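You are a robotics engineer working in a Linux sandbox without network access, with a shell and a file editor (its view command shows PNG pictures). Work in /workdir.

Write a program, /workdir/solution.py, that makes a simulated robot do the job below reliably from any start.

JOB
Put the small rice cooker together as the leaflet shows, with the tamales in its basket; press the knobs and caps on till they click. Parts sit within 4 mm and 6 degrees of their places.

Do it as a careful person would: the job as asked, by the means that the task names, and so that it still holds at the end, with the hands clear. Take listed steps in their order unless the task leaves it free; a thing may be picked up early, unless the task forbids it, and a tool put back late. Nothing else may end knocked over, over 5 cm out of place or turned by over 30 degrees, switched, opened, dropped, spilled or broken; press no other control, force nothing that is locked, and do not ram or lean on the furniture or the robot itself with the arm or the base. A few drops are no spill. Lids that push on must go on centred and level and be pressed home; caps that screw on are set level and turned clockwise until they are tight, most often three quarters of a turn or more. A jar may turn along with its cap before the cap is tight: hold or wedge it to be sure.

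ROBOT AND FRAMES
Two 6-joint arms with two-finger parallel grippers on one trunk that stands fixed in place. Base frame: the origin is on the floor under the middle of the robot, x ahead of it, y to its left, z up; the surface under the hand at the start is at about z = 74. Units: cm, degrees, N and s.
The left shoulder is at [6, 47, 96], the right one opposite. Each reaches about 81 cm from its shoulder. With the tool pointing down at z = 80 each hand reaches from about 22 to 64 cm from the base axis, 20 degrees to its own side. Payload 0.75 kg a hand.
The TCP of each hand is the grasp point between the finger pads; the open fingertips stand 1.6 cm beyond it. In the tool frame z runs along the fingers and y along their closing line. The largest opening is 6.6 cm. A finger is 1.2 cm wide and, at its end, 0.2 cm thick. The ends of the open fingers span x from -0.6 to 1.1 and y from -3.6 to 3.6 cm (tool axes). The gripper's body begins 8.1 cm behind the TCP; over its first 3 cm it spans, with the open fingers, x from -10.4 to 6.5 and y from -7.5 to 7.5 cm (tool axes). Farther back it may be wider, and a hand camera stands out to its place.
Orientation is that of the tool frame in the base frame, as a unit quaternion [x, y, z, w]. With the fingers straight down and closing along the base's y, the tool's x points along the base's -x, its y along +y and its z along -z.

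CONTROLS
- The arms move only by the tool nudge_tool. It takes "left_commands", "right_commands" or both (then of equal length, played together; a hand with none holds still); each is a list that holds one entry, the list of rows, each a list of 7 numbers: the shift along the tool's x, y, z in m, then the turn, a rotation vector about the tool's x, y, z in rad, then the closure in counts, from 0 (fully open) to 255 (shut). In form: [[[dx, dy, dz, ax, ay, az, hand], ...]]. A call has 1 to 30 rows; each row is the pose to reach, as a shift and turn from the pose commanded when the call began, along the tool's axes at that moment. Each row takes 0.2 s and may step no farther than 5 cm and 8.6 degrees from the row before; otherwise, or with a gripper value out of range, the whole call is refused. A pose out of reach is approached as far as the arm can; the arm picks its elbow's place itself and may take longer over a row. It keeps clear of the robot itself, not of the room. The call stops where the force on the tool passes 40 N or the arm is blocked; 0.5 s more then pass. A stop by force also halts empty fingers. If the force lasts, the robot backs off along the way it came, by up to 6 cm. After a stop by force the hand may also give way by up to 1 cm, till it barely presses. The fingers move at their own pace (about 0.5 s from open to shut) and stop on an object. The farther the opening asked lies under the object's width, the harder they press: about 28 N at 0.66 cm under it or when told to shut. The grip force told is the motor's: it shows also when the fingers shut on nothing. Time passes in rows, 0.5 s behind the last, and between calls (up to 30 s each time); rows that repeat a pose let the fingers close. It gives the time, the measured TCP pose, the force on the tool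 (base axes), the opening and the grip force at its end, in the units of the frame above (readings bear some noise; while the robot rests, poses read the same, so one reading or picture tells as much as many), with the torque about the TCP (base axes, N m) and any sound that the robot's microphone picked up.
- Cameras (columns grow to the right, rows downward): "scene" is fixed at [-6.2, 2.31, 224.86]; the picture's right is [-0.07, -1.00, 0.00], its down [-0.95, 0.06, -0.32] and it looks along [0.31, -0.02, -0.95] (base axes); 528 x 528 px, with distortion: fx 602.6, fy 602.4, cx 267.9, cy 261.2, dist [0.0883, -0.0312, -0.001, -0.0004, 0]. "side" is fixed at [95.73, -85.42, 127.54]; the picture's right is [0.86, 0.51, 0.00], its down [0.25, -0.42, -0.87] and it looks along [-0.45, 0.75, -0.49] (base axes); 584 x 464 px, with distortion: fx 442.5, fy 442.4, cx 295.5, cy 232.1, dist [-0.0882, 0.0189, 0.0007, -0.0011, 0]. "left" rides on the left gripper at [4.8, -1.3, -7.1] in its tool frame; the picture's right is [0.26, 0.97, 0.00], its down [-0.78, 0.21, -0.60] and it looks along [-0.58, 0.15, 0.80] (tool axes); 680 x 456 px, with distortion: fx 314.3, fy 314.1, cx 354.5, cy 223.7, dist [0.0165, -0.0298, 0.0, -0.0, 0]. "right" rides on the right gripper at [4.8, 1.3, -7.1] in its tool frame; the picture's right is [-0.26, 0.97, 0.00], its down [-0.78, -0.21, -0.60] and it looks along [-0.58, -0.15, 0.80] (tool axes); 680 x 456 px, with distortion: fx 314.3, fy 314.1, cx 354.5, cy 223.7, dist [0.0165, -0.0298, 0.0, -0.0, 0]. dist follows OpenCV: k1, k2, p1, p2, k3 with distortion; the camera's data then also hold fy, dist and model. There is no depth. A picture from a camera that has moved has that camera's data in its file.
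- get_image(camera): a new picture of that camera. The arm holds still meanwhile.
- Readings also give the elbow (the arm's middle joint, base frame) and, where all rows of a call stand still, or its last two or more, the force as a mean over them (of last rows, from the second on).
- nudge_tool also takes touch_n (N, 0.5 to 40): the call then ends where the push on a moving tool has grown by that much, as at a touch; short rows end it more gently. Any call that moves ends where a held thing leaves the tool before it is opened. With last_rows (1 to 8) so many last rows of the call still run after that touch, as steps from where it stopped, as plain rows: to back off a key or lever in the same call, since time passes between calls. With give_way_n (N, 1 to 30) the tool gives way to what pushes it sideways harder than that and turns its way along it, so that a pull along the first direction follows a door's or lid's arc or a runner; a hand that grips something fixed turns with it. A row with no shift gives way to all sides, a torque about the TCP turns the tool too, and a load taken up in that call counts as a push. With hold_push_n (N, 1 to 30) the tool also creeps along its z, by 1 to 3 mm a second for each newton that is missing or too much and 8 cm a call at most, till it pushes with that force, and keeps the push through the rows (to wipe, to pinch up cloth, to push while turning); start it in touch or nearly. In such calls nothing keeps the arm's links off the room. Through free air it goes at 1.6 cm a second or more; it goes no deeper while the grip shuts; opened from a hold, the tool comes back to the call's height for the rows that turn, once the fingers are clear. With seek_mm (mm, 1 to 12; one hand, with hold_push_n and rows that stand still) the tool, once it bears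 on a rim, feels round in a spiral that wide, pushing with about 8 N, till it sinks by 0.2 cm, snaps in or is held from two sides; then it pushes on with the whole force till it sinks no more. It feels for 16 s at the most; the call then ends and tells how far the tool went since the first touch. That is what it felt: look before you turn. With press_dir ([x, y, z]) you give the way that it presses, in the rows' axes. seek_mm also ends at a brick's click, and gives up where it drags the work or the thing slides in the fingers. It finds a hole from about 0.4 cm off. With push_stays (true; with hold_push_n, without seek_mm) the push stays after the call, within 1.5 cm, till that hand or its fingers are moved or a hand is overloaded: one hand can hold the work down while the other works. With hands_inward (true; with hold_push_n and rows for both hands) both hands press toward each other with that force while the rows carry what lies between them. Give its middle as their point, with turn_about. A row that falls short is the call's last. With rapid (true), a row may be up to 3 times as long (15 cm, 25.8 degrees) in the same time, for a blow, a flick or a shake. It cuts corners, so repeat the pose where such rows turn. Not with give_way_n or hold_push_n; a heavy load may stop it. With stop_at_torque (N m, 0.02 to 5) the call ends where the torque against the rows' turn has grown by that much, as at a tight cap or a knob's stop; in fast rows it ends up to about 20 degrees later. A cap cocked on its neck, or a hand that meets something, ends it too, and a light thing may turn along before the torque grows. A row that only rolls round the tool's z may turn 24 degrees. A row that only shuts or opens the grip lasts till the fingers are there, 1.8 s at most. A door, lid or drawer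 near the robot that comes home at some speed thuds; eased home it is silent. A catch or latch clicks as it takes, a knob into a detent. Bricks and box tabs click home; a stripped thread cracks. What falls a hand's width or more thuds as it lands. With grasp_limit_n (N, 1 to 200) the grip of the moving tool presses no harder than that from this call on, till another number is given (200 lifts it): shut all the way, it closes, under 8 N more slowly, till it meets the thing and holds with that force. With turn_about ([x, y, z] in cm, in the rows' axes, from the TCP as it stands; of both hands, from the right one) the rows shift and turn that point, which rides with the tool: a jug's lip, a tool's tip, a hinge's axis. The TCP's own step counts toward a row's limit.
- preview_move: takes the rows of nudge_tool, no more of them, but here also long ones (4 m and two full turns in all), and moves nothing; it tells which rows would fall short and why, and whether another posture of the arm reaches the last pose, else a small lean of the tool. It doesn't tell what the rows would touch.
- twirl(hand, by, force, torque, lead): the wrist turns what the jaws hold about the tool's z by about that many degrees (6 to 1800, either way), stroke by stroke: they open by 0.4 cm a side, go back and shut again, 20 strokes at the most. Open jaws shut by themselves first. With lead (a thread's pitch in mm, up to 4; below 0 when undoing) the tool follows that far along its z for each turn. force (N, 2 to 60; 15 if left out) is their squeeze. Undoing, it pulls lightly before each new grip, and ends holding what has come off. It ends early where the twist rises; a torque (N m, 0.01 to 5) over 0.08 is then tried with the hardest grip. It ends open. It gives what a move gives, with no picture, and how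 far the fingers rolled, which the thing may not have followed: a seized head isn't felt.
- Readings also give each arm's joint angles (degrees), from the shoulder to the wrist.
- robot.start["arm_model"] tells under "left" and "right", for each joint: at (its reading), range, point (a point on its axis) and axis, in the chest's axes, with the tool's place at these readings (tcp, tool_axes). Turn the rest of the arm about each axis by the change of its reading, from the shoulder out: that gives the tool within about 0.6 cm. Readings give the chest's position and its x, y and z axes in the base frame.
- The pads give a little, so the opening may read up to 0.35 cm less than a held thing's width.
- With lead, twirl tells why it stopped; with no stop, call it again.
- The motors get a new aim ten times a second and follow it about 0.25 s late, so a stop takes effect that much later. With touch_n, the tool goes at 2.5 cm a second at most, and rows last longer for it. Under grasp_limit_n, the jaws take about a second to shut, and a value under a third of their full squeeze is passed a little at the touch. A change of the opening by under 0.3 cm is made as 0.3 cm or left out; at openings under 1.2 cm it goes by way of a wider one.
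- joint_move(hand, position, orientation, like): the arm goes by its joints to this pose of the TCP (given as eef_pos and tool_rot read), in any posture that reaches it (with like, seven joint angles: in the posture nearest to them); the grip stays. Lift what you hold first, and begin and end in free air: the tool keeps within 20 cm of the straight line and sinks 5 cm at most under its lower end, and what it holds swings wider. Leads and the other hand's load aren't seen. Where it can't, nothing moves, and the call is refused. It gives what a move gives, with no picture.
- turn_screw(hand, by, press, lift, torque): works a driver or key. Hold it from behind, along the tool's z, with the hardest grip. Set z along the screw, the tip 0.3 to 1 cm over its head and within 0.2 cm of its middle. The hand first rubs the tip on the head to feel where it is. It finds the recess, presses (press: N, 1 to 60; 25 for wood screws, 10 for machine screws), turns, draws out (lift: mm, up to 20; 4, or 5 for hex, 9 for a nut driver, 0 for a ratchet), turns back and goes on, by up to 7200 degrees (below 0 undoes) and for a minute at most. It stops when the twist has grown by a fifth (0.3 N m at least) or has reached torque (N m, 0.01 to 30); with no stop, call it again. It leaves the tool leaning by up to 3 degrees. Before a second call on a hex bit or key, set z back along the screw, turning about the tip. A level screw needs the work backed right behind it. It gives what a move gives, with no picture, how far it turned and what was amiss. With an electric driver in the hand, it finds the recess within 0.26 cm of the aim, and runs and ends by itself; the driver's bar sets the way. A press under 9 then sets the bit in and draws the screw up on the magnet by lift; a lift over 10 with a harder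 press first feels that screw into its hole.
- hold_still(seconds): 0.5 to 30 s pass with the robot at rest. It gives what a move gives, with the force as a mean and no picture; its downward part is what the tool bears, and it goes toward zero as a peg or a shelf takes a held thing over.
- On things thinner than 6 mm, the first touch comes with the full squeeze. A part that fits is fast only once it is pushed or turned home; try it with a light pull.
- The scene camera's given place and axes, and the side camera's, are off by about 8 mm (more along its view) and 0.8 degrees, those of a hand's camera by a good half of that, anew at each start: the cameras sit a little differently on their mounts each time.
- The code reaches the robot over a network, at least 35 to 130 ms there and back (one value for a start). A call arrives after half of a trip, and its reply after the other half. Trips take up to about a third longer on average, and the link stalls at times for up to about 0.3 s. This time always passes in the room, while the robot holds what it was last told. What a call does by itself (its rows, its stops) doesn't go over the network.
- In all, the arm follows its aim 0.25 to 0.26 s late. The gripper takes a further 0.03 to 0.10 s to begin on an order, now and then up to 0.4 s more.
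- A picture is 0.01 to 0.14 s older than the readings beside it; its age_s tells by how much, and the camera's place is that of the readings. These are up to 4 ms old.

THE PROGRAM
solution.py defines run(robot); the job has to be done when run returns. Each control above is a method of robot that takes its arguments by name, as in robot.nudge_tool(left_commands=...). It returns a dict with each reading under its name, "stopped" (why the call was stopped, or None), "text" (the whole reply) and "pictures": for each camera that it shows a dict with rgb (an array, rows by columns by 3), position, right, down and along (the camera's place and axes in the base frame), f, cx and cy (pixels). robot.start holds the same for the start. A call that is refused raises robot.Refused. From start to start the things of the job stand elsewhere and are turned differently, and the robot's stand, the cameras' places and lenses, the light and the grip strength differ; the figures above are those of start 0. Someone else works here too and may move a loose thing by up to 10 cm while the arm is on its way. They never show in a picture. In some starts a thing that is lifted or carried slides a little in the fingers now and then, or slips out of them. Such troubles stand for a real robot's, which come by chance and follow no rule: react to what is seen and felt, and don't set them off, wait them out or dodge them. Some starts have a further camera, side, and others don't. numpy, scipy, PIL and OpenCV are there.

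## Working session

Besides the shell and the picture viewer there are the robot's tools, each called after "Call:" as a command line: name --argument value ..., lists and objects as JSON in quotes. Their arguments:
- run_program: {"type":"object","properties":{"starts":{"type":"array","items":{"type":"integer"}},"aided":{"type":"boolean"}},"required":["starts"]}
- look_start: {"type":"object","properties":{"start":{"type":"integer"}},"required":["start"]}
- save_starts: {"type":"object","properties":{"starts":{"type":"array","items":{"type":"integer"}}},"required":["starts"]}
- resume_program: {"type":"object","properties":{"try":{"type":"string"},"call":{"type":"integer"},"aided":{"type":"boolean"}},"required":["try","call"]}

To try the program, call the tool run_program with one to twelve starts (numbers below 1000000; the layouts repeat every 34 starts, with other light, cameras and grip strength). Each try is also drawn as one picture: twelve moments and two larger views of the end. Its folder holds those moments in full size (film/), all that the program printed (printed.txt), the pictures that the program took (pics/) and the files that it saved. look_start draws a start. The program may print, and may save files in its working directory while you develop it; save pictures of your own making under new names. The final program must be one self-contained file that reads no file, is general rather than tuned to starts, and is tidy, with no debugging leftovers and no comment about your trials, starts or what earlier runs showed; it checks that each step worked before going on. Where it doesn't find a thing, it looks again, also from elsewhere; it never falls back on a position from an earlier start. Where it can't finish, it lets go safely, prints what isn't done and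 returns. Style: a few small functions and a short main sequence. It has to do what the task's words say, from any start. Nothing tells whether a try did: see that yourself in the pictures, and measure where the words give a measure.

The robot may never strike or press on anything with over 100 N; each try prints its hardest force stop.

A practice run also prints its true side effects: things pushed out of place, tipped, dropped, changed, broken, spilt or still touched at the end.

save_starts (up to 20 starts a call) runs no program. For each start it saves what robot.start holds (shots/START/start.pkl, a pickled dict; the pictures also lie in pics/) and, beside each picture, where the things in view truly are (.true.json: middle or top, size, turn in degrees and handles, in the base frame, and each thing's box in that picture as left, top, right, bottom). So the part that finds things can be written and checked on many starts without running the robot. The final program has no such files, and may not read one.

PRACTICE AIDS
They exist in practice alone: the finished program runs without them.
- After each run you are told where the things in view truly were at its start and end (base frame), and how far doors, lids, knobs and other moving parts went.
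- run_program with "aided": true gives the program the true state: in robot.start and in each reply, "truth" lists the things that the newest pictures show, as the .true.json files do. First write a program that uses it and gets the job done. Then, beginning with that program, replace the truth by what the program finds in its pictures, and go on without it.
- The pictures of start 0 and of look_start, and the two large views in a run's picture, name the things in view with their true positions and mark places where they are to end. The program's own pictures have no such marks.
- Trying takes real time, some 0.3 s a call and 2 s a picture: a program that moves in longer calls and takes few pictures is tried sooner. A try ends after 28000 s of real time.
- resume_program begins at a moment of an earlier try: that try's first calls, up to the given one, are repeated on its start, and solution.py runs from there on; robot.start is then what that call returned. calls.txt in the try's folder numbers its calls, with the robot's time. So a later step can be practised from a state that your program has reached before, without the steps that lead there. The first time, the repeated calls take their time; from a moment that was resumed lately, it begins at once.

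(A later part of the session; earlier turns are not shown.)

View /workdir/v/a.png

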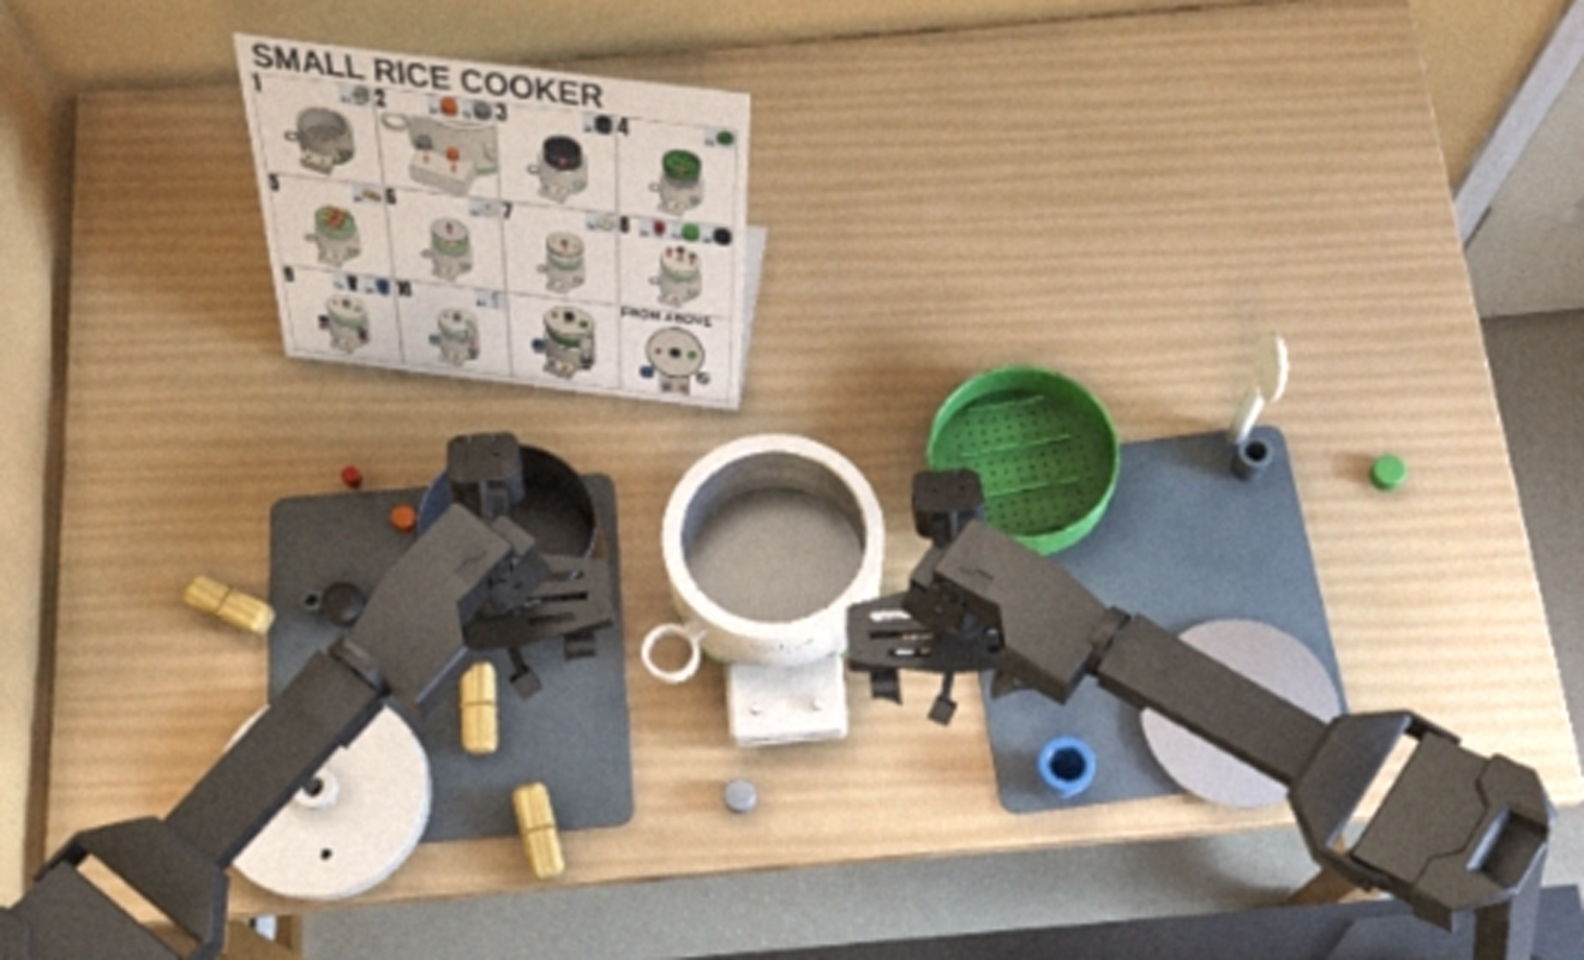

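View /workdir/v/m0.png

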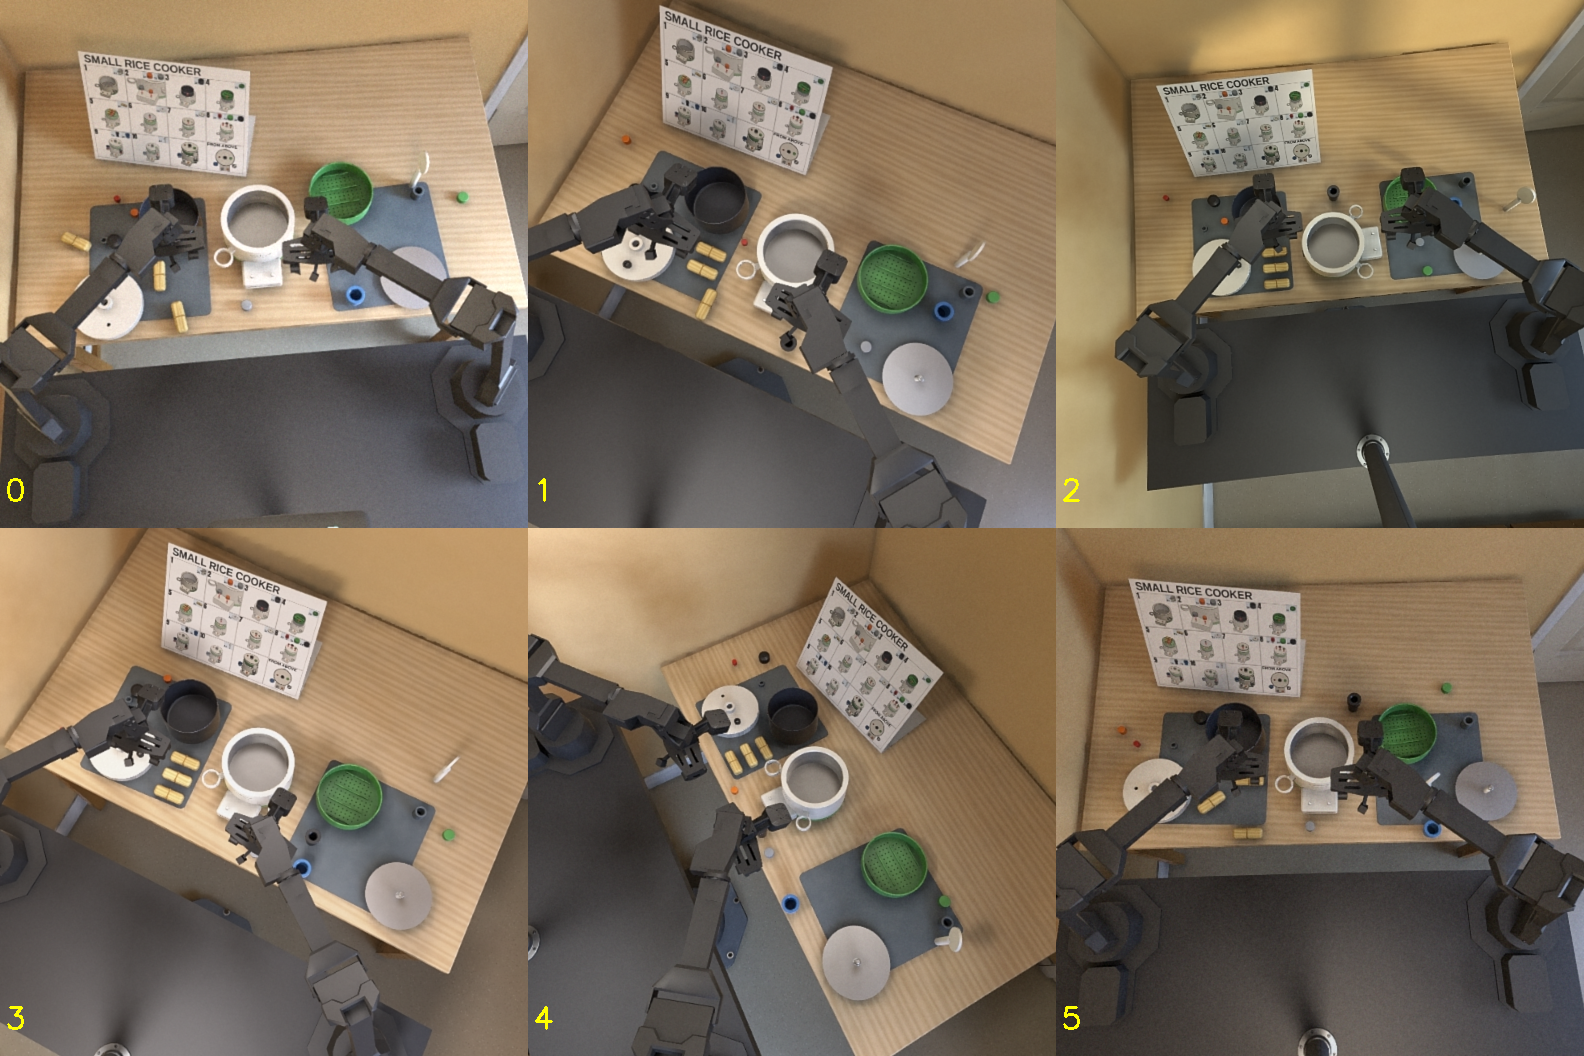

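```bash
cd /workdir; cat > truths.py <<'E'
import json,glob
def load(i):
    T={}
    for c in ['scene','left','right','side']:
        try: d=json.load(open(f'shots/{i}/pics/000_{c}.true.json'))
        except: continue
        for t in d['things']:
            key=(t['name'],tuple(t['centre']))
            T[key]=t
    return list(T.values())
if __name__=='__main__':
    import collections
    by=collections.defaultdict(list)
    for i in range(34):
        for t in load(i): by[t['name']].append((i,t))
    import numpy as np
    for n,l in by.items():
        print(n,len(l),set(tuple(t['size']) for i,t in l), set(k for i,t in l for k in t))
        print('   ',' '.join(f"{i}:({t['centre'][0]:.0f},{t['centre'][1]:.0f}|{t['yaw']:.0f}{'|t%d'%t['tilt'] if t['tilt'] else ''})" for i,t in l))
        print('   z',sorted(set(t['foot_top_z'][0] for i,t in l)))
E
python3 truths.py
```

```text
small cooker body 34 {(23.1, 24.6, 11.5)} {'size', 'name', 'centre', 'box', 'yaw', 'tilt', 'foot_top_z'}
    0:(49,-0|-90) 1:(47,-2|-90) 2:(38,2|2) 3:(53,3|-89) 4:(57,4|-91) 5:(47,-2|-91) 6:(51,4|93) 7:(45,-3|1) 8:(48,-1|-92) 9:(49,-0|-88) 10:(50,3|-172) 11:(48,-0|-88) 12:(54,2|-89) 13:(54,2|-90) 14:(47,-2|-90) 15:(45,-4|-89) 16:(54,2|-84) 17:(50,9|91) 18:(47,8|-90) 19:(48,-1|-88) 20:(46,-2|-94) 21:(47,-1|-91) 22:(54,-1|-85) 23:(48,-1|-88) 24:(53,5|-89) 25:(48,-3|-90) 26:(47,-3|-87) 27:(52,3|-90) 28:(48,-2|-93) 29:(49,-4|-92) 30:(47,-4|-88) 31:(49,-2|-101) 32:(48,-1|-90) 33:(48,-1|-91)
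   z [74.0]
small inner pot 34 {(15.1, 15.1, 9.4)} {'size', 'name', 'centre', 'box', 'yaw', 'tilt', 'foot_top_z'}
    0:(55,22|-90) 1:(55,22|-90) 2:(50,27|-90) 3:(62,27|-86) 4:(65,27|-90) 5:(57,21|-92) 6:(55,27|-90) 7:(55,22|-90) 8:(57,27|-85) 9:(54,24|-87) 10:(55,27|-90) 11:(55,22|-90) 12:(60,27|-90) 13:(60,27|-90) 14:(56,27|-173) 15:(54,20|-91) 16:(58,26|-91) 17:(57,32|-89) 18:(55,32|-90) 19:(55,24|-87) 20:(55,22|-90) 21:(56,22|-91) 22:(60,24|-87) 23:(55,22|-89) 24:(60,27|-90) 25:(55,23|-91) 26:(55,22|-90) 27:(60,27|-90) 28:(57,21|-90) 29:(54,19|-93) 30:(56,23|-89) 31:(55,22|-90) 32:(55,21|-91) 33:(57,25|-90)
   z [74.4]
steamer basket 34 {(16.8, 16.8, 5.0)} {'size', 'name', 'centre', 'box', 'yaw', 'tilt', 'foot_top_z'}
    0:(60,-23|95) 1:(55,-26|-90) 2:(50,-21|-90) 3:(60,-21|-90) 4:(68,-25|-93) 5:(57,-26|-84) 6:(62,-21|-96) 7:(55,-26|-90) 8:(55,-25|-88) 9:(56,-25|-88) 10:(55,-21|-90) 11:(56,-30|-89) 12:(72,-22|178|t2) 13:(60,-21|-90) 14:(62,-26|-85) 15:(53,-29|-87) 16:(68,-30|60) 17:(55,-16|-90) 18:(57,-18|-172) 19:(63,-25|169) 20:(61,-30|179) 21:(56,-28|-91) 22:(68,-27|-74) 23:(72,-27|1|t2) 24:(72,-20|-111) 25:(55,-28|-87) 26:(58,-36|61) 27:(60,-19|-175) 28:(56,-28|-90) 29:(55,-26|-90) 30:(57,-26|1) 31:(55,-26|-90) 32:(54,-26|-87) 33:(55,-28|-90)
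   z [73.9, 74.4]
tamale 102 {(8.0, 2.8, 2.3)} {'size', 'name', 'centre', 'box', 'yaw', 'tilt', 'foot_top_z'}
    0:(31,22|-170|t6) 0:(54,48|60|t3) 0:(42,26|-180) 1:(31,14|179|t7) 1:(38,18|-90) 1:(43,18|-90) 2:(28,24|-90) 2:(33,24|-90) 2:(38,24|-90) 3:(40,22|-86) 3:(45,22|-86) 3:(50,22|-86) 4:(43,24|-90) 4:(48,24|-90) 4:(53,24|-90) 5:(30,18|-90) 5:(38,28|126) 5:(44,18|-92) 6:(33,24|-90) 6:(33,12|72) 6:(43,24|-90) 7:(31,18|20|t6) 7:(38,18|-90) 7:(43,18|-90) 8:(34,29|-75) 8:(40,22|-85) 8:(45,22|-85) 9:(31,0|-59) 9:(37,19|-87) 9:(42,20|-87) 10:(33,24|-90) 10:(38,24|-90) 10:(43,24|-90) 11:(30,-3|-128) 11:(38,18|-90) 11:(43,18|-90) 12:(34,26|101) 12:(46,32|18) 12:(48,24|-90) 13:(33,26|92) 13:(36,16|68|t4) 13:(48,24|-90) 14:(31,15|-42) 14:(38,18|-90) 14:(43,18|-90) 15:(32,16|-91) 15:(28,-2|-98) 15:(38,15|109) 16:(36,23|-86) 16:(41,23|-91) 16:(46,23|-91) 17:(35,28|-89) 17:(40,28|-89) 17:(45,28|-89) 18:(30,22|-122|t4) 18:(32,31|164) 18:(43,30|-91) 19:(30,19|95|t20) 19:(38,19|-87) 19:(43,20|-87) 20:(32,16|132) 20:(38,18|-90) 20:(43,18|-90) 21:(34,19|-91) 21:(39,19|-91) 21:(44,19|-91) 22:(35,10|88) 22:(42,20|-87) 22:(48,20|-87) 23:(29,6|-86) 23:(38,19|-89) 23:(43,19|-89) 24:(35,18|61|t5) 24:(43,24|-90) 24:(48,24|-90) 25:(54,35|-12) 25:(38,20|-91) 25:(43,20|-91) 26:(31,6|85) 26:(36,21|-104) 26:(62,36|-97) 27:(37,25|136) 27:(43,24|-90) 27:(35,9|115) 28:(33,22|-132) 28:(31,3|-88) 28:(31,-12|-108) 29:(30,12|-90) 29:(36,20|69) 29:(42,16|-93) 30:(33,19|-89) 30:(38,19|-89) 30:(43,20|-89) 31:(33,18|-90) 31:(38,18|-90) 31:(43,18|-90) 32:(32,20|-71) 32:(60,33|144) 32:(30,-10|107) 33:(30,2|71) 33:(40,22|-90) 33:(45,22|-90)
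   z [73.8, 73.9, 74.0, 74.4]
inner lid 34 {(16.8, 16.8, 5.2)} {'size', 'name', 'centre', 'box', 'yaw', 'tilt', 'foot_top_z'}
    0:(36,-39|38) 1:(36,-41|167) 2:(32,-41|88) 3:(43,-43|160) 4:(47,-41|172) 5:(40,-48|-163) 6:(36,-36|57) 7:(38,-48|-103) 8:(40,-39|-88) 9:(46,-48|-136) 10:(36,-36|95) 11:(41,-53|-104|t3) 12:(40,-40|-81) 13:(40,-40|1) 14:(38,-44|101) 15:(38,-43|-87) 16:(41,-37|-164) 17:(36,-36|179) 18:(38,-30|-90) 19:(39,-42|86) 20:(42,-49|-98|t3) 21:(40,-41|-91) 22:(43,-49|-139|t3) 23:(41,-40|-95) 24:(53,-45|-95|t2) 25:(37,-46|8) 26:(34,-48|164) 27:(47,-46|32|t2) 28:(41,-41|-90) 29:(46,-49|177|t3) 30:(37,-48|80) 31:(36,-49|-128|t3) 32:(47,-47|-7) 33:(35,-47|-106)
   z [73.8, 73.9, 74.4]
outer lid 34 {(17.9, 17.9, 4.0)} {'size', 'name', 'centre', 'box', 'yaw', 'tilt', 'foot_top_z'}
    0:(36,40|6|t2) 1:(37,36|-177) 2:(35,40|-90) 3:(45,39|-86) 4:(50,40|-90) 5:(42,43|-95) 6:(40,40|-90) 7:(40,35|-90) 8:(41,46|94) 9:(38,36|-87) 10:(40,40|-90) 11:(40,35|-90) 12:(45,50|169|t2) 13:(45,40|-90) 14:(37,42|93|t2) 15:(39,33|-91) 16:(39,45|6|t2) 17:(42,45|-89) 18:(40,45|-90) 19:(39,36|-87) 20:(36,43|30|t2) 21:(38,45|-141|t2) 22:(44,36|-87) 23:(39,36|-89) 24:(45,40|-90) 25:(39,37|-91) 26:(40,35|-90) 27:(45,40|-90) 28:(43,42|-90) 29:(40,38|172) 30:(40,36|-89) 31:(40,35|-90) 32:(40,35|-91) 33:(37,39|91)
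   z [73.9, 74.0, 74.4]
float valve 34 {(1.6, 1.6, 2.7)} {'size', 'name', 'centre', 'box', 'yaw', 'tilt', 'foot_top_z'}
    0:(65,37|-113) 1:(49,12|-90) 2:(59,57|-89) 3:(42,56|54) 4:(59,56|179) 5:(56,49|-33) 6:(62,55|113) 7:(63,1|132) 8:(41,32|-33) 9:(55,45|-26) 10:(59,57|135) 11:(68,42|-36) 12:(71,17|143) 13:(66,44|-77) 14:(67,37|-96) 15:(62,54|71) 16:(66,52|-88) 17:(59,41|-150) 18:(66,48|-164) 19:(60,45|-56) 20:(37,25|-18) 21:(54,48|-13) 22:(56,46|-59) 23:(61,52|-149) 24:(65,52|-100) 25:(55,39|-111|t90) 26:(51,43|136) 27:(67,45|94) 28:(44,16|-64) 29:(30,26|-88) 30:(59,12|-96) 31:(65,47|-78) 32:(47,47|76) 33:(51,42|42)
   z [74.0, 74.1, 74.4]
drip cup 34 {(4.6, 4.6, 4.8)} {'size', 'name', 'centre', 'box', 'yaw', 'tilt', 'foot_top_z'}
    0:(32,-23|86) 1:(52,-40|113) 2:(47,-34|176) 3:(38,-18|-136) 4:(39,-22|-138) 5:(29,-32|39) 6:(29,-14|-71|t8) 7:(29,-28|-150) 8:(54,-39|14) 9:(32,-9|-85) 10:(37,-15|-14) 11:(30,-34|-145) 12:(39,-22|-90) 13:(34,-28|-88|t8) 14:(39,-25|-85) 15:(32,-30|-87) 16:(34,6|-122) 17:(30,-17|128|t11) 18:(34,-12|60) 19:(34,-23|2) 20:(33,-24|-54) 21:(31,-26|127|t12) 22:(35,-20|-141|t10) 23:(45,-18|12) 24:(35,-7|94) 25:(33,-26|-63) 26:(40,-34|-57) 27:(42,-23|6) 28:(55,-47|-54) 29:(31,-12|161) 30:(30,-29|-173|t10) 31:(29,-23|-160) 32:(29,-37|110|t14) 33:(32,-25|120)
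   z [73.6, 73.7, 73.8, 73.9, 74.0, 74.4]
paddle holder 34 {(4.0, 4.0, 6.1)} {'size', 'name', 'centre', 'box', 'yaw', 'tilt', 'foot_top_z'}
    0:(42,-22|-91) 1:(30,-9|-63) 2:(55,3|-108) 3:(46,-18|-90) 4:(41,0|-166) 5:(66,-12|171) 6:(43,-19|158) 7:(30,5|-108) 8:(31,5|178) 9:(42,-17|-94) 10:(31,-5|-156) 11:(41,-37|-40) 12:(59,-20|157) 13:(37,-16|12) 14:(53,-41|-166) 15:(39,-26|-87) 16:(36,-7|68) 17:(32,17|131) 18:(41,-9|77) 19:(30,-4|-12) 20:(40,-28|6) 21:(53,-43|112) 22:(42,-19|74) 23:(54,-45|-59) 24:(35,5|64) 25:(40,-29|-73) 26:(44,-27|-166) 27:(46,-15|95) 28:(39,-22|-23) 29:(30,-2|19) 30:(30,-13|100) 31:(71,-15|130) 32:(40,-34|54) 33:(70,-27|145)
   z [74.0, 74.4]
rice paddle 34 {(5.2, 1.8, 17.0)} {'size', 'name', 'centre', 'box', 'yaw', 'tilt', 'foot_top_z'}
    0:(62,-43|-174) 1:(67,-40|-9) 2:(45,-52|27) 3:(76,-40|160) 4:(68,-47|54) 5:(40,-30|126) 6:(70,-48|-120) 7:(69,-23|-163) 8:(63,-43|85) 9:(68,-55|-58) 10:(70,-19|-154) 11:(62,-51|-5) 12:(70,-48|-155) 13:(44,-24|173) 14:(49,-57|-15|t90) 15:(67,-58|38|t90) 16:(74,-47|164) 17:(70,-38|146) 18:(72,-40|51) 19:(56,-44|41) 20:(66,-54|139) 21:(42,-28|29) 22:(53,-24|-75) 23:(57,-36|-179) 24:(46,-17|143) 25:(69,-13|17) 26:(52,-59|-26|t90) 27:(58,-52|-19|t90) 28:(60,-56|40) 29:(70,-52|108) 30:(68,-43|128) 31:(73,-45|162) 32:(73,-44|-82|t90) 33:(56,-41|-30)
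   z [73.5, 74.0, 74.4]
lid knob 34 {(3.8, 3.8, 2.2)} {'size', 'name', 'centre', 'box', 'yaw', 'tilt', 'foot_top_z'}
    0:(53,38|-125) 1:(50,44|83) 2:(57,42|52) 3:(62,44|89) 4:(69,54|43) 5:(64,32|-158) 6:(64,41|162) 7:(59,51|-21) 8:(63,45|-133) 9:(61,43|27) 10:(52,55|46) 11:(56,39|25) 12:(68,56|142) 13:(67,55|-38) 14:(60,53|-143) 15:(52,43|56|t9) 16:(59,49|103) 17:(61,55|133|t9) 18:(60,56|128|t8) 19:(52,36|152) 20:(61,50|-44) 21:(57,54|-75) 22:(64,50|-101) 23:(61,36|-120) 24:(61,47|93) 25:(59,42|-91) 26:(54,55|-158) 27:(64,56|117) 28:(59,35|-60) 29:(55,49|-170) 30:(62,44|51) 31:(62,37|-15) 32:(62,41|-155) 33:(62,41|-166)
   z [73.9, 74.0, 74.4]
vent cap 34 {(2.9, 2.9, 1.7)} {'size', 'name', 'centre', 'box', 'yaw', 'tilt', 'foot_top_z'}
    0:(57,-56|123) 1:(62,-51|99) 2:(28,-24|117) 3:(63,-49|-131) 4:(75,-40|137) 5:(72,-40|-16) 6:(56,-46|64) 7:(60,-6|105) 8:(55,-56|178) 9:(29,-33|-153) 10:(54,-46|-141) 11:(66,-45|-167|t11) 12:(60,-48|-98) 13:(72,-50|180) 14:(68,-44|50) 15:(54,-40|-50) 16:(66,-53|-37) 17:(52,-48|-27) 18:(76,-33|117) 19:(54,-54|-57) 20:(56,-44|92) 21:(65,-50|83|t11) 22:(59,-51|160) 23:(64,-50|25) 24:(44,-32|-142) 25:(64,-51|-44|t10) 26:(67,-12|48) 27:(74,-43|-169) 28:(67,-9|-33) 29:(71,-27|25) 30:(44,-21|132) 31:(68,-22|-85) 32:(71,-54|156) 33:(49,-50|52)
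   z [73.9, 74.0, 74.4]
timer knob 34 {(2.7, 2.7, 1.8)} {'size', 'name', 'centre', 'box', 'yaw', 'tilt', 'foot_top_z'}
    0:(32,4|115) 1:(37,-27|-95) 2:(37,-23|-118) 3:(36,-6|125) 4:(40,-6|74) 5:(31,1|-84) 6:(49,-16|3) 7:(38,-30|74) 8:(32,-11|170) 9:(34,-26|-100) 10:(31,-14|56) 11:(41,-26|110) 12:(37,-1|-33) 13:(37,-5|-33) 14:(31,-2|128) 15:(29,-11|-15) 16:(34,-13|-154) 17:(32,10|-119) 18:(31,14|-160) 19:(31,-12|30) 20:(28,-35|109) 21:(30,2|-162) 22:(36,-12|-58) 23:(28,-28|-71) 24:(56,-15|86) 25:(31,-10|125) 26:(30,-11|-79) 27:(35,-15|146|t13) 28:(28,-21|97) 29:(32,-32|-5) 30:(52,-41|44) 31:(30,1|24) 32:(40,-28|9) 33:(32,-10|-179)
   z [73.9, 74.0, 74.4]
button cap 34 {(2.1, 2.1, 1.6)} {'size', 'name', 'centre', 'box', 'yaw', 'tilt', 'foot_top_z'}
    0:(60,32|-88) 1:(62,54|-91) 2:(50,39|-49) 3:(69,38|32) 4:(40,16|12) 5:(60,54|-150) 6:(43,53|-35) 7:(39,53|-110) 8:(34,20|49) 9:(56,36|-85) 10:(61,40|177) 11:(52,48|16) 12:(60,43|-4) 13:(70,41|53) 14:(55,44|-165) 15:(58,33|-93) 16:(67,39|-166) 17:(55,44|-89) 18:(28,42|1) 19:(65,42|-160) 20:(64,10|106) 21:(41,28|-10) 22:(59,41|56) 23:(55,42|-46) 24:(46,56|46) 25:(68,48|174) 26:(28,33|-72) 27:(65,37|89) 28:(66,49|-26) 29:(65,41|138) 30:(31,7|74) 31:(34,50|-93) 32:(53,53|-124) 33:(58,49|89|t15)
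   z [74.0, 74.4]
```

Call:
look_start --start 14

```text
t: 0.0
left_eef_pos: [26.31, 12.27, 107.87]
left_tool_rot: [-0.001, 1.0, 0.004, -0.003]
left_contact_force: [0.3, -0.9, 0.0]
left_torque: [0.04, 0.01, 0.01]
left_opening: 6.6
left_finger_force: 0.1
left_joint angles: [59.7, 9.1, 0.0, 74.8, 0.0, 96.7, 59.7]
left_elbow: [11.39, 37.81, 124.71]
right_eef_pos: [28.44, -5.67, 106.54]
right_tool_rot: [0.0, 1.0, -0.005, -0.003]
right_contact_force: [0.1, -1.3, -0.7]
right_torque: [0.04, 0.06, -0.01]
right_opening: 6.6
right_finger_force: 0.1
right_joint angles: [61.5, 24.4, 0.0, 54.7, 0.0, 101.6, 61.4]
right_elbow: [14.51, -31.3, 120.91]
chest position: [-0.0, 0.01, 96.0]
chest axes: [[1.0, 0.0004, 0.0], [-0.0004, 1.0, 0.0], [0.0, 0.0, 1.0]]
pictures: runs/003_start14/pics/000_scene.png, runs/003_start14/pics/000_right.png, runs/003_start14/pics/000_left.png, runs/003_start14/pics/000_side.png
```

View /workdir/v/m1.png

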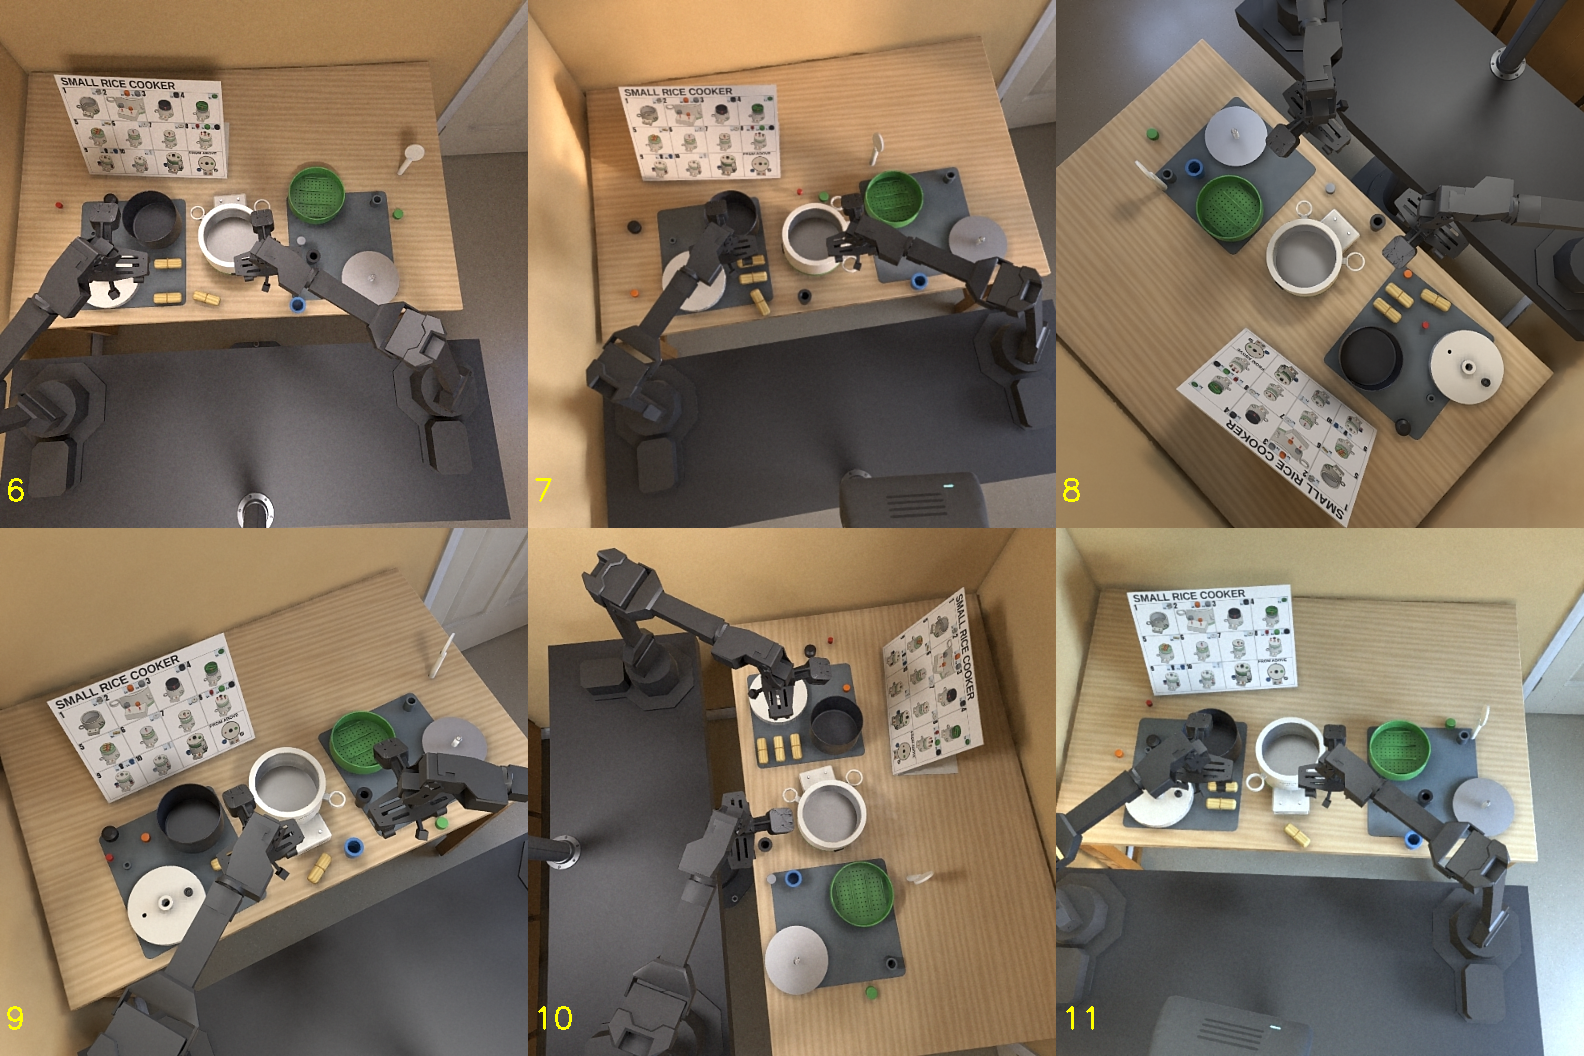

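View /workdir/runs/003_start14/pics/000_side.png

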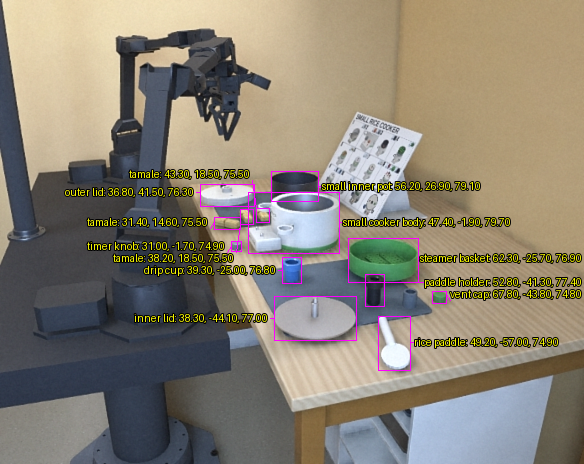

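View /workdir/runs/003_start14/pics/000_left.png

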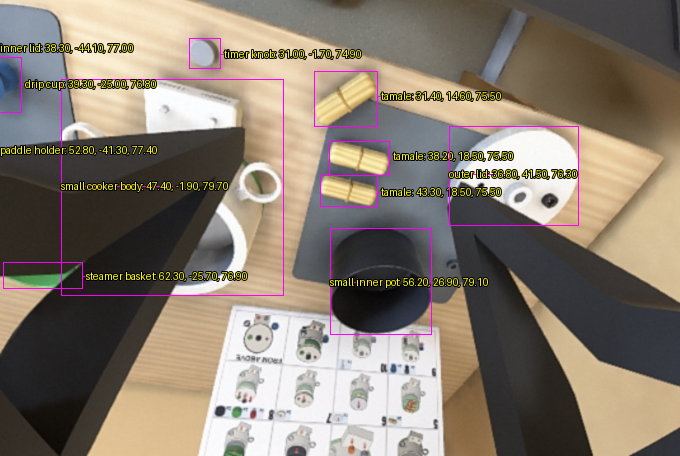

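```bash
mkdir -p /workdir/dev; cd /workdir/dev; cat > base.py <<'E'
import numpy as np, cv2, pickle
from scipy.spatial.transform import Rotation as Rot
SH={'left':np.array([6.,47,96]),'right':np.array([6.,-47,96])}
def unit(v):
    v=np.asarray(v,float); return v/np.linalg.norm(v)
def T(R,p):
    M=np.eye(4); M[:3,:3]=R; M[:3,3]=p; return M
def inv(M): return T(M[:3,:3].T,-M[:3,:3].T@M[:3,3])
def rz(a): return Rot.from_euler('z',a,degrees=True).as_matrix()
def ry(a): return Rot.from_euler('y',a,degrees=True).as_matrix()
def rx(a): return Rot.from_euler('x',a,degrees=True).as_matrix()
def tool(az,tilt,roll=0):
    return rz(az)@ry(180-tilt)@rz(roll)
def campose(p):
    return T(np.array([p['right'],p['down'],p['along']],float).T,p['position'])
CAM={'left':T(np.array([[.2588,.9659,0],[-.776,.208,-.595],[-.575,.154,.803]]).T,[4.8,-1.3,-7.1]),
     'right':T(np.array([[-.2588,.9659,0],[-.776,-.208,-.595],[-.575,-.154,.803]]).T,[4.8,1.3,-7.1])}
def ik(hand,M):
    s=1 if hand=='right' else -1
    w=M[:3,3]-20*M[:3,2]-SH[hand]
    az=np.degrees(np.arctan2(w[1],w[0])); r=np.hypot(w[0],w[1]); d=np.hypot(r,w[2])
    a,b=30.59,30.0
    if d>a+b-0.05: return None,d
    q2=90-np.degrees(np.arctan2(w[2],r))-np.degrees(np.arccos((a*a+d*d-b*b)/(2*a*d)))
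    e=180-np.degrees(np.arccos((a*a+b*b-d*d)/(2*a*b)))
    F=rz(az)@ry(q2+e)
    L=F.T@M[:3,:3]
    q5,q6,q7=Rot.from_matrix(L).as_euler('ZYZ',degrees=True)
    return np.array([s*az,q2-11.31,e+11.31,q5,q6,q7]),d
class Bot:
    def __init__(s,robot):
        s.r=robot; s.last=robot.start; s.grip={'left':0,'right':0}; s.log=[]
    def pose(s,h): return T(Rot.from_quat(s.last[h+'_tool_rot']).as_matrix(),s.last[h+'_eef_pos'])
    def call(s,name,**k):
        s.last=getattr(s.r,name)(**k); return s.last
    def rows(s,h,M,step=3.0,ang=7.0,grip=None,n=None):
        D=inv(s.pose(h))@M
        rv=Rot.from_matrix(D[:3,:3]).as_rotvec()
        n=n or int(max(1,np.ceil(np.linalg.norm(D[:3,3])/step),np.ceil(np.degrees(np.linalg.norm(rv))/ang)))
        if grip is not None: s.grip[h]=grip
        return [[*(D[:3,3]*k/n/100),*(rv*k/n),s.grip[h]] for k in range(1,n+1)]
    def move(s,h,M,step=3.0,ang=7.0,grip=None,**k):
        while True:
            r=s.rows(h,M,step,ang,grip)
            o=s.call('nudge_tool',**{h+'_commands':[[[float(v) for v in x] for x in r[:30]]]},**k)
            if len(r)<=30 or o['stopped']: return o
    def pic(s,c,tag=None):
        o=s.r.get_image(camera=c); p=o['pictures'][c]
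        s.log.append((tag,c,p,{k:v for k,v in o.items() if k!='pictures'}))
        return p
    def save(s): pickle.dump(s.log,open('log.pkl','wb'))
E
cat > ex1.py <<'E'
def run(robot):
    b=Bot(robot)
    print(robot.start.get('truth'))
    o=b.move('left',T(tool(0,0),[40,25,105]))
    print(o['text']); print(list(o), list(o['pictures']))
    for y in (34,22,10):
      for (x,z,tl) in ((66,104,25),(62,94,25)):
        M=T(tool(0,tl),[x,y,z])
        print(ik('left',M))
        o=b.move('left',M); print(o['stopped'],o['left_eef_pos'],o['left_joint angles'])
        b.pic('left')
    print(b.log[-1][3])
    b.save()
E
cat base.py ex1.py > ../solution.py; cd ..; python3 -c "
import sys; sys.path.insert(0,'dev')
from base import *
s=pickle.load(open('shots/0/start.pkl','rb'))
for h in ('left','right'):
    M=T(Rot.from_quat(s[h+'_tool_rot']).as_matrix(),s[h+'_eef_pos'])
    print(ik(h,M),s[h+'_joint angles']); print((inv(M)@campose(s['pictures'][h])).round(4))
def ray(p,uv):
    K=np.array([[p['f'],0,p['cx']],[0,p['fy'],p['cy']],[0,0,1]])
    n=cv2.undistortPoints(np.array([[uv]],float),K,np.array(p['dist']))[0,0]
    return np.array(p['position']),unit(campose(p)[:3,:3]@[*n,1])
def tri(*rs):
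    A=sum(np.eye(3)-np.outer(d,d) for o,d in rs); B=sum((np.eye(3)-np.outer(d,d))@o for o,d in rs); return np.linalg.solve(A,B)
p=s['pictures']['scene']
for uv in [(95,158),(246,176)]:
    o,d=ray(p,uv); print(o+d*(74-o[2])/d[2])
print(tri(ray(p,(250,71)),ray(s['pictures']['side'],(540,112))))
print(tri(ray(p,(79,51)),ray(s['pictures']['side'],(540,112))))
"
```

```text
(array([ 4.18249556e+01,  1.23668016e+01,  8.00333993e+01,  3.59188078e-02,
        8.82470253e+01, -4.18262572e+01]), np.float64(50.017606772307786)) [41.8, 12.5, 0.0, 79.9, 0.0, 88.3, 41.8]
[[ 2.5540e-01 -7.7680e-01 -5.7570e-01  4.8364e+00]
 [ 9.6670e-01  2.0460e-01  1.5300e-01 -1.3036e+00]
 [-1.0000e-03 -5.9580e-01  8.0320e-01 -7.0322e+00]
 [ 0.0000e+00  0.0000e+00  0.0000e+00  1.0000e+00]]
(array([ 5.23678708e+01,  1.90510915e+01,  7.82570352e+01, -7.94484784e-02,
        8.33553722e+01,  5.21483380e+01]), np.float64(50.54164116549952)) [52.4, 19.1, 0.0, 78.2, -0.1, 83.3, 52.2]
[[-2.5690e-01 -7.7530e-01 -5.7690e-01  4.8075e+00]
 [ 9.6640e-01 -2.0650e-01 -1.5290e-01  1.3176e+00]
 [-7.0000e-04 -5.9680e-01  8.0240e-01 -7.1447e+00]
 [ 0.0000e+00  0.0000e+00  0.0000e+00  1.0000e+00]]
[76.99243946 44.77077599 74.        ]
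[68.95456287  3.40351552 74.        ]
[ 88.35895956   1.64974667 104.86700423]
[92.38307232 41.84653509 99.93789824]
```

```bash
cd /workdir/dev; cat > ex1.py <<'E'
def run(robot):
    b=Bot(robot)
    o=b.move('left',T(tool(0,0),[40,25,105]))
    print(o['text']); print(list(o), list(o['pictures']))
    for y,dx in ((36,4),(23,2),(12,-1)):
      for (x,z,tl) in ((72,108,45),(69,100,45),(65,93,45)):
        M=T(tool(-10,tl),[x+dx,y,z])
        print(ik('left',M))
        o=b.move('left',M); print(o['stopped'],o['left_eef_pos'],o['left_joint angles'])
        b.pic('left')
      b.move('left',T(tool(-10,45),[65,y,106]))
    print(b.log[-1][3])
    b.save()
E
cat base.py ex1.py > ../solution.py
```

```text
(no output)
```

Call:
run_program --starts '[0]'

```text
start 0: the program ran to its end; ended at 20 s after 22 calls; force stops 0; side effects: none; picture: runs/004_start0/film.png
truly, at the start (base frame, cm): small cooker body middle [49.1, -0.1, 79.7], turned -90.0 degrees; small inner pot middle [55.4, 22.0, 79.1], turned -90.0 degrees; steamer basket middle [60.3, -22.9, 76.9], turned 95.0 degrees; tamale middle [30.8, 21.5, 75.5], turned -170.0 degrees; tamale middle [53.5, 47.7, 75.4], turned 60.0 degrees; tamale middle [42.1, 26.2, 75.5], turned -180.0 degrees; inner lid middle [36.1, -39.0, 77.0], turned 38.0 degrees; outer lid middle [35.6, 39.6, 76.3], turned 6.0 degrees; float valve middle [64.6, 36.8, 75.3], turned -113.0 degrees; drip cup middle [31.8, -23.0, 76.8], turned 86.0 degrees; paddle holder middle [41.5, -22.2, 77.4], turned -91.0 degrees; rice paddle middle [62.3, -42.9, 82.9], turned -174.0 degrees; lid knob middle [52.7, 37.7, 75.5], turned -125.0 degrees; vent cap middle [57.2, -55.6, 74.8], turned 123.0 degrees; timer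 knob middle [32.4, 4.5, 74.9], turned 115.0 degrees; button cap middle [60.4, 32.3, 75.2], turned -88.0 degrees
truly, at the end (base frame, cm): small cooker body middle [49.1, -0.1, 79.7], turned -90.0 degrees; small inner pot middle [55.4, 22.0, 79.1], turned -90.0 degrees; steamer basket middle [60.3, -22.9, 76.9], turned 95.0 degrees; tamale middle [30.8, 21.5, 75.5], turned -170.0 degrees; tamale middle [53.5, 47.7, 75.4], turned 60.0 degrees; tamale middle [42.1, 26.2, 75.5], turned -180.0 degrees; inner lid middle [36.1, -39.0, 77.0], turned 38.0 degrees; outer lid middle [35.6, 39.6, 76.3], turned 6.0 degrees; float valve middle [64.6, 36.8, 75.3], turned -113.0 degrees; drip cup middle [31.8, -23.0, 76.8], turned 86.0 degrees; paddle holder middle [41.5, -22.2, 77.4], turned -91.0 degrees; rice paddle middle [62.3, -42.9, 82.9], turned -174.0 degrees; lid knob middle [52.7, 37.7, 75.5], turned -125.0 degrees; vent cap middle [57.2, -55.6, 74.8], turned 123.0 degrees; timer knob middle [32.4, 4.5, 74.9], turned 115.0 degrees; button cap middle [60.4, 32.3, 75.2], turned -88.0 degrees
8, -0.24, 0.01]
left_opening: 6.59
left_finger_force: 0.0
left_joint angles: [33.0, 9.9, 0.0, 80.7, 0.2, 89.9, 33.0]
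left_elbow: [15.29, 41.01, 124.51]
right_eef_pos: [33.48, -11.41, 98.59]
right_tool_rot: [-0.002, 1.0, -0.005, -0.003]
right_contact_force: [-2.5, -3.3, -1.4]
right_torque: [0.12, -0.15, -0.04]
right_opening: 6.59
right_finger_force: 0.1
right_joint angles: [52.4, 19.1, 0.0, 78.2, -0.1, 83.3, 52.1]
right_elbow: [15.39, -34.79, 122.4]
left joints allow a turn about the tool's z of: [200.0, -140.0]
chest position: [0.01, 0.01, 96.01]
chest axes: [[1.0, 0.0, 0.0], [0.0, 1.0, 0.0], [0.0, 0.0, 1.0]]
['stopped', 'text', 't', 'left_eef_pos', 'left_tool_rot', 'left_contact_force', 'left_torque', 'left_opening', 'left_finger_force', 'left_joint angles', 'left_elbow', 'right_eef_pos', 'right_tool_rot', 'right_contact_force', 'right_torque', 'right_opening', 'right_finger_force', 'right_joint angles', 'right_elbow', "left joints allow a turn about the tool's z of", 'chest position', 'chest axes', 'pictures'] []
(None, np.float64(62.454501425654996))
None [71.34, 34.79, 108.71] [10.7, 48.6, 0.0, 16.5, -0.4, 75.0, 2.2]
(array([ 9.14564636, 39.70050945, 52.40924319, -0.8875248 , 42.89686021,
        1.25434883]), np.float64(56.73494767060113))
None [73.1, 36.02, 97.65] [9.0, 42.2, 0.0, 51.3, 1.2, 43.9, -1.8]
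(array([ 9.87697931, 33.83241511, 76.52127151, -0.20859697, 24.64652334,
        0.2765823 ]), np.float64(51.04196966129754))
None [69.24, 36.3, 93.04] [9.5, 34.3, 0.0, 75.8, 0.7, 24.9, -1.1]
(None, np.float64(63.80771293103113))
None [71.26, 26.27, 109.83] [19.7, 50.3, 0.0, 14.4, -7.7, 68.9, 9.3]
(array([ 22.87170542,  45.00489753,  42.74841322,  12.11895831,
        48.61708372, -17.25798787]), np.float64(58.32421253945556))
None [71.1, 22.9, 98.45] [22.9, 46.5, 0.0, 42.4, -12.1, 48.6, 17.4]
(array([ 24.592626  ,  37.77620799,  69.46520056,  20.65817661,
        30.3298408 , -28.45730126]), np.float64(52.95415137707859))
None [67.09, 23.07, 92.16] [24.6, 39.0, 0.0, 68.5, -20.6, 31.2, 28.2]
(None, np.float64(65.96181702000736))
None [67.53, 17.64, 109.72] [29.5, 49.3, 0.0, 16.8, -14.7, 68.6, 19.0]
(None, np.float64(60.82146696224647))
None [67.68, 12.43, 100.68] [33.9, 58.4, 0.0, 15.8, -18.5, 64.5, 25.8]
(array([ 36.44296014,  44.75365512,  56.65739097,  29.00812776,
        40.49069647, -42.2404659 ]), np.float64(55.90777426403781))
None [64.03, 12.15, 90.56] [36.3, 47.4, 0.0, 55.6, -28.4, 41.1, 41.4]
{'stopped': None, 'text': 'taken', 'taken': ''}
```

```bash
cd /workdir; ls -R runs/004_start0; cat runs/004_start0/calls.txt | cut -c1-200 | head; head -c 1200 runs/004_start0/printed.txt; cat > dev/mont.py <<'E'
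import sys,cv2,numpy as np
def mont(files,out,cols=2,rot=False,scale=1):
    ims=[]
    for f in files:
        im=cv2.imread(f) if isinstance(f,str) else f
        if rot: im=im[::-1,::-1].copy()
        if scale!=1: im=cv2.resize(im,None,fx=scale,fy=scale,interpolation=cv2.INTER_CUBIC if scale>1 else cv2.INTER_AREA)
        if isinstance(f,str): cv2.putText(im,f.split('/')[-1],(5,15),0,.5,(0,255,255),1)
        ims.append(im)
    H=max(i.shape[0] for i in ims); W=max(i.shape[1] for i in ims)
    ims=[np.pad(i,((0,H-i.shape[0]),(0,W-i.shape[1]),(0,0))) for i in ims]
    while len(ims)%cols: ims.append(ims[0]*0)
    cv2.imwrite(out,np.vstack([np.hstack(ims[i:i+cols]) for i in range(0,len(ims),cols)]))
if __name__=='__main__':
    mont(sys.argv[4:],'/workdir/v/a.png',int(sys.argv[1]),bool(int(sys.argv[2])),float(sys.argv[3]))
E
python3 dev/mont.py 3 1 0.8 $(ls runs/004_start0/pics/*left.png | tail -9)
```

```text
runs/004_start0:
calls.txt
film
film.png
log.pkl
pics
printed.txt
solution.py

runs/004_start0/film:
00_0s.png
01_0s.png
02_6s.png
03_6s.png
04_6s.png
05_11s.png
06_11s.png
07_17s.png
08_17s.png
09_17s.png
10_20s.png
11_20s.png

runs/004_start0/pics:
000_left.json
000_left.png
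000_right.json
000_right.png
000_scene.json
000_scene.png
000_side.json
000_side.png
003_left.json
003_left.png
006_left.json
006_left.png
008_left.json
008_left.png
011_left.json
011_left.png
014_left.json
014_left.png
016_left.json
016_left.png
019_left.json
019_left.png
022_left.json
022_left.png
024_left.json
024_left.png
1 1.2 s nudge_tool
2 4.3 s nudge_tool
3 4.4 s get_image
4 5.6 s nudge_tool
5 5.6 s get_image
6 6.8 s nudge_tool
7 6.8 s get_image
8 8.4 s nudge_tool
9 10.0 s nudge_tool
10 10.1 s get_image
t: 1.2
left_eef_pos: [40.22, 24.69, 104.19]
left_tool_rot: [-0.001, 1.0, 0.001, -0.005]
left_contact_force: [6.5, -4.9, 0.7]
left_torque: [-0.08, -0.24, 0.01]
left_opening: 6.59
left_finger_force: 0.0
left_joint angles: [33.0, 9.9, 0.0, 80.7, 0.2, 89.9, 33.0]
left_elbow: [15.29, 41.01, 124.51]
right_eef_pos: [33.48, -11.41, 98.59]
right_tool_rot: [-0.002, 1.0, -0.005, -0.003]
right_contact_force: [-2.5, -3.3, -1.4]
right_torque: [0.12, -0.15, -0.04]
right_opening: 6.59
right_finger_force: 0.1
right_joint angles: [52.4, 19.1, 0.0, 78.2, -0.1, 83.3, 52.1]
right_elbow: [15.39, -34.79, 122.4]
left joints allow a turn about the tool's z of: [200.0, -140.0]
chest position: [0.01, 0.01, 96.01]
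chest axes: [[1.0, 0.0, 0.0], [0.0, 1.0, 0.0], [0.0, 0.0, 1.0]]
['stopped', 'text', 't', 'left_eef_pos', 'left_tool_rot', 'left_contact_force', 'left_torque', 'left_opening', 'left_finger_force', 'left_joint angles', 'left_elbow', 'right_eef_pos', 'right_tool_rot', 'right_contact_force', 'right_torque', 'right_opening', 'right_finger_force', 'right_joint angles', 'right_elbow', "left joints allow a turn about the tool's z of", 'chest position', 'chest axes', 'pictures'] []
(None, np.float64(62.45450
```

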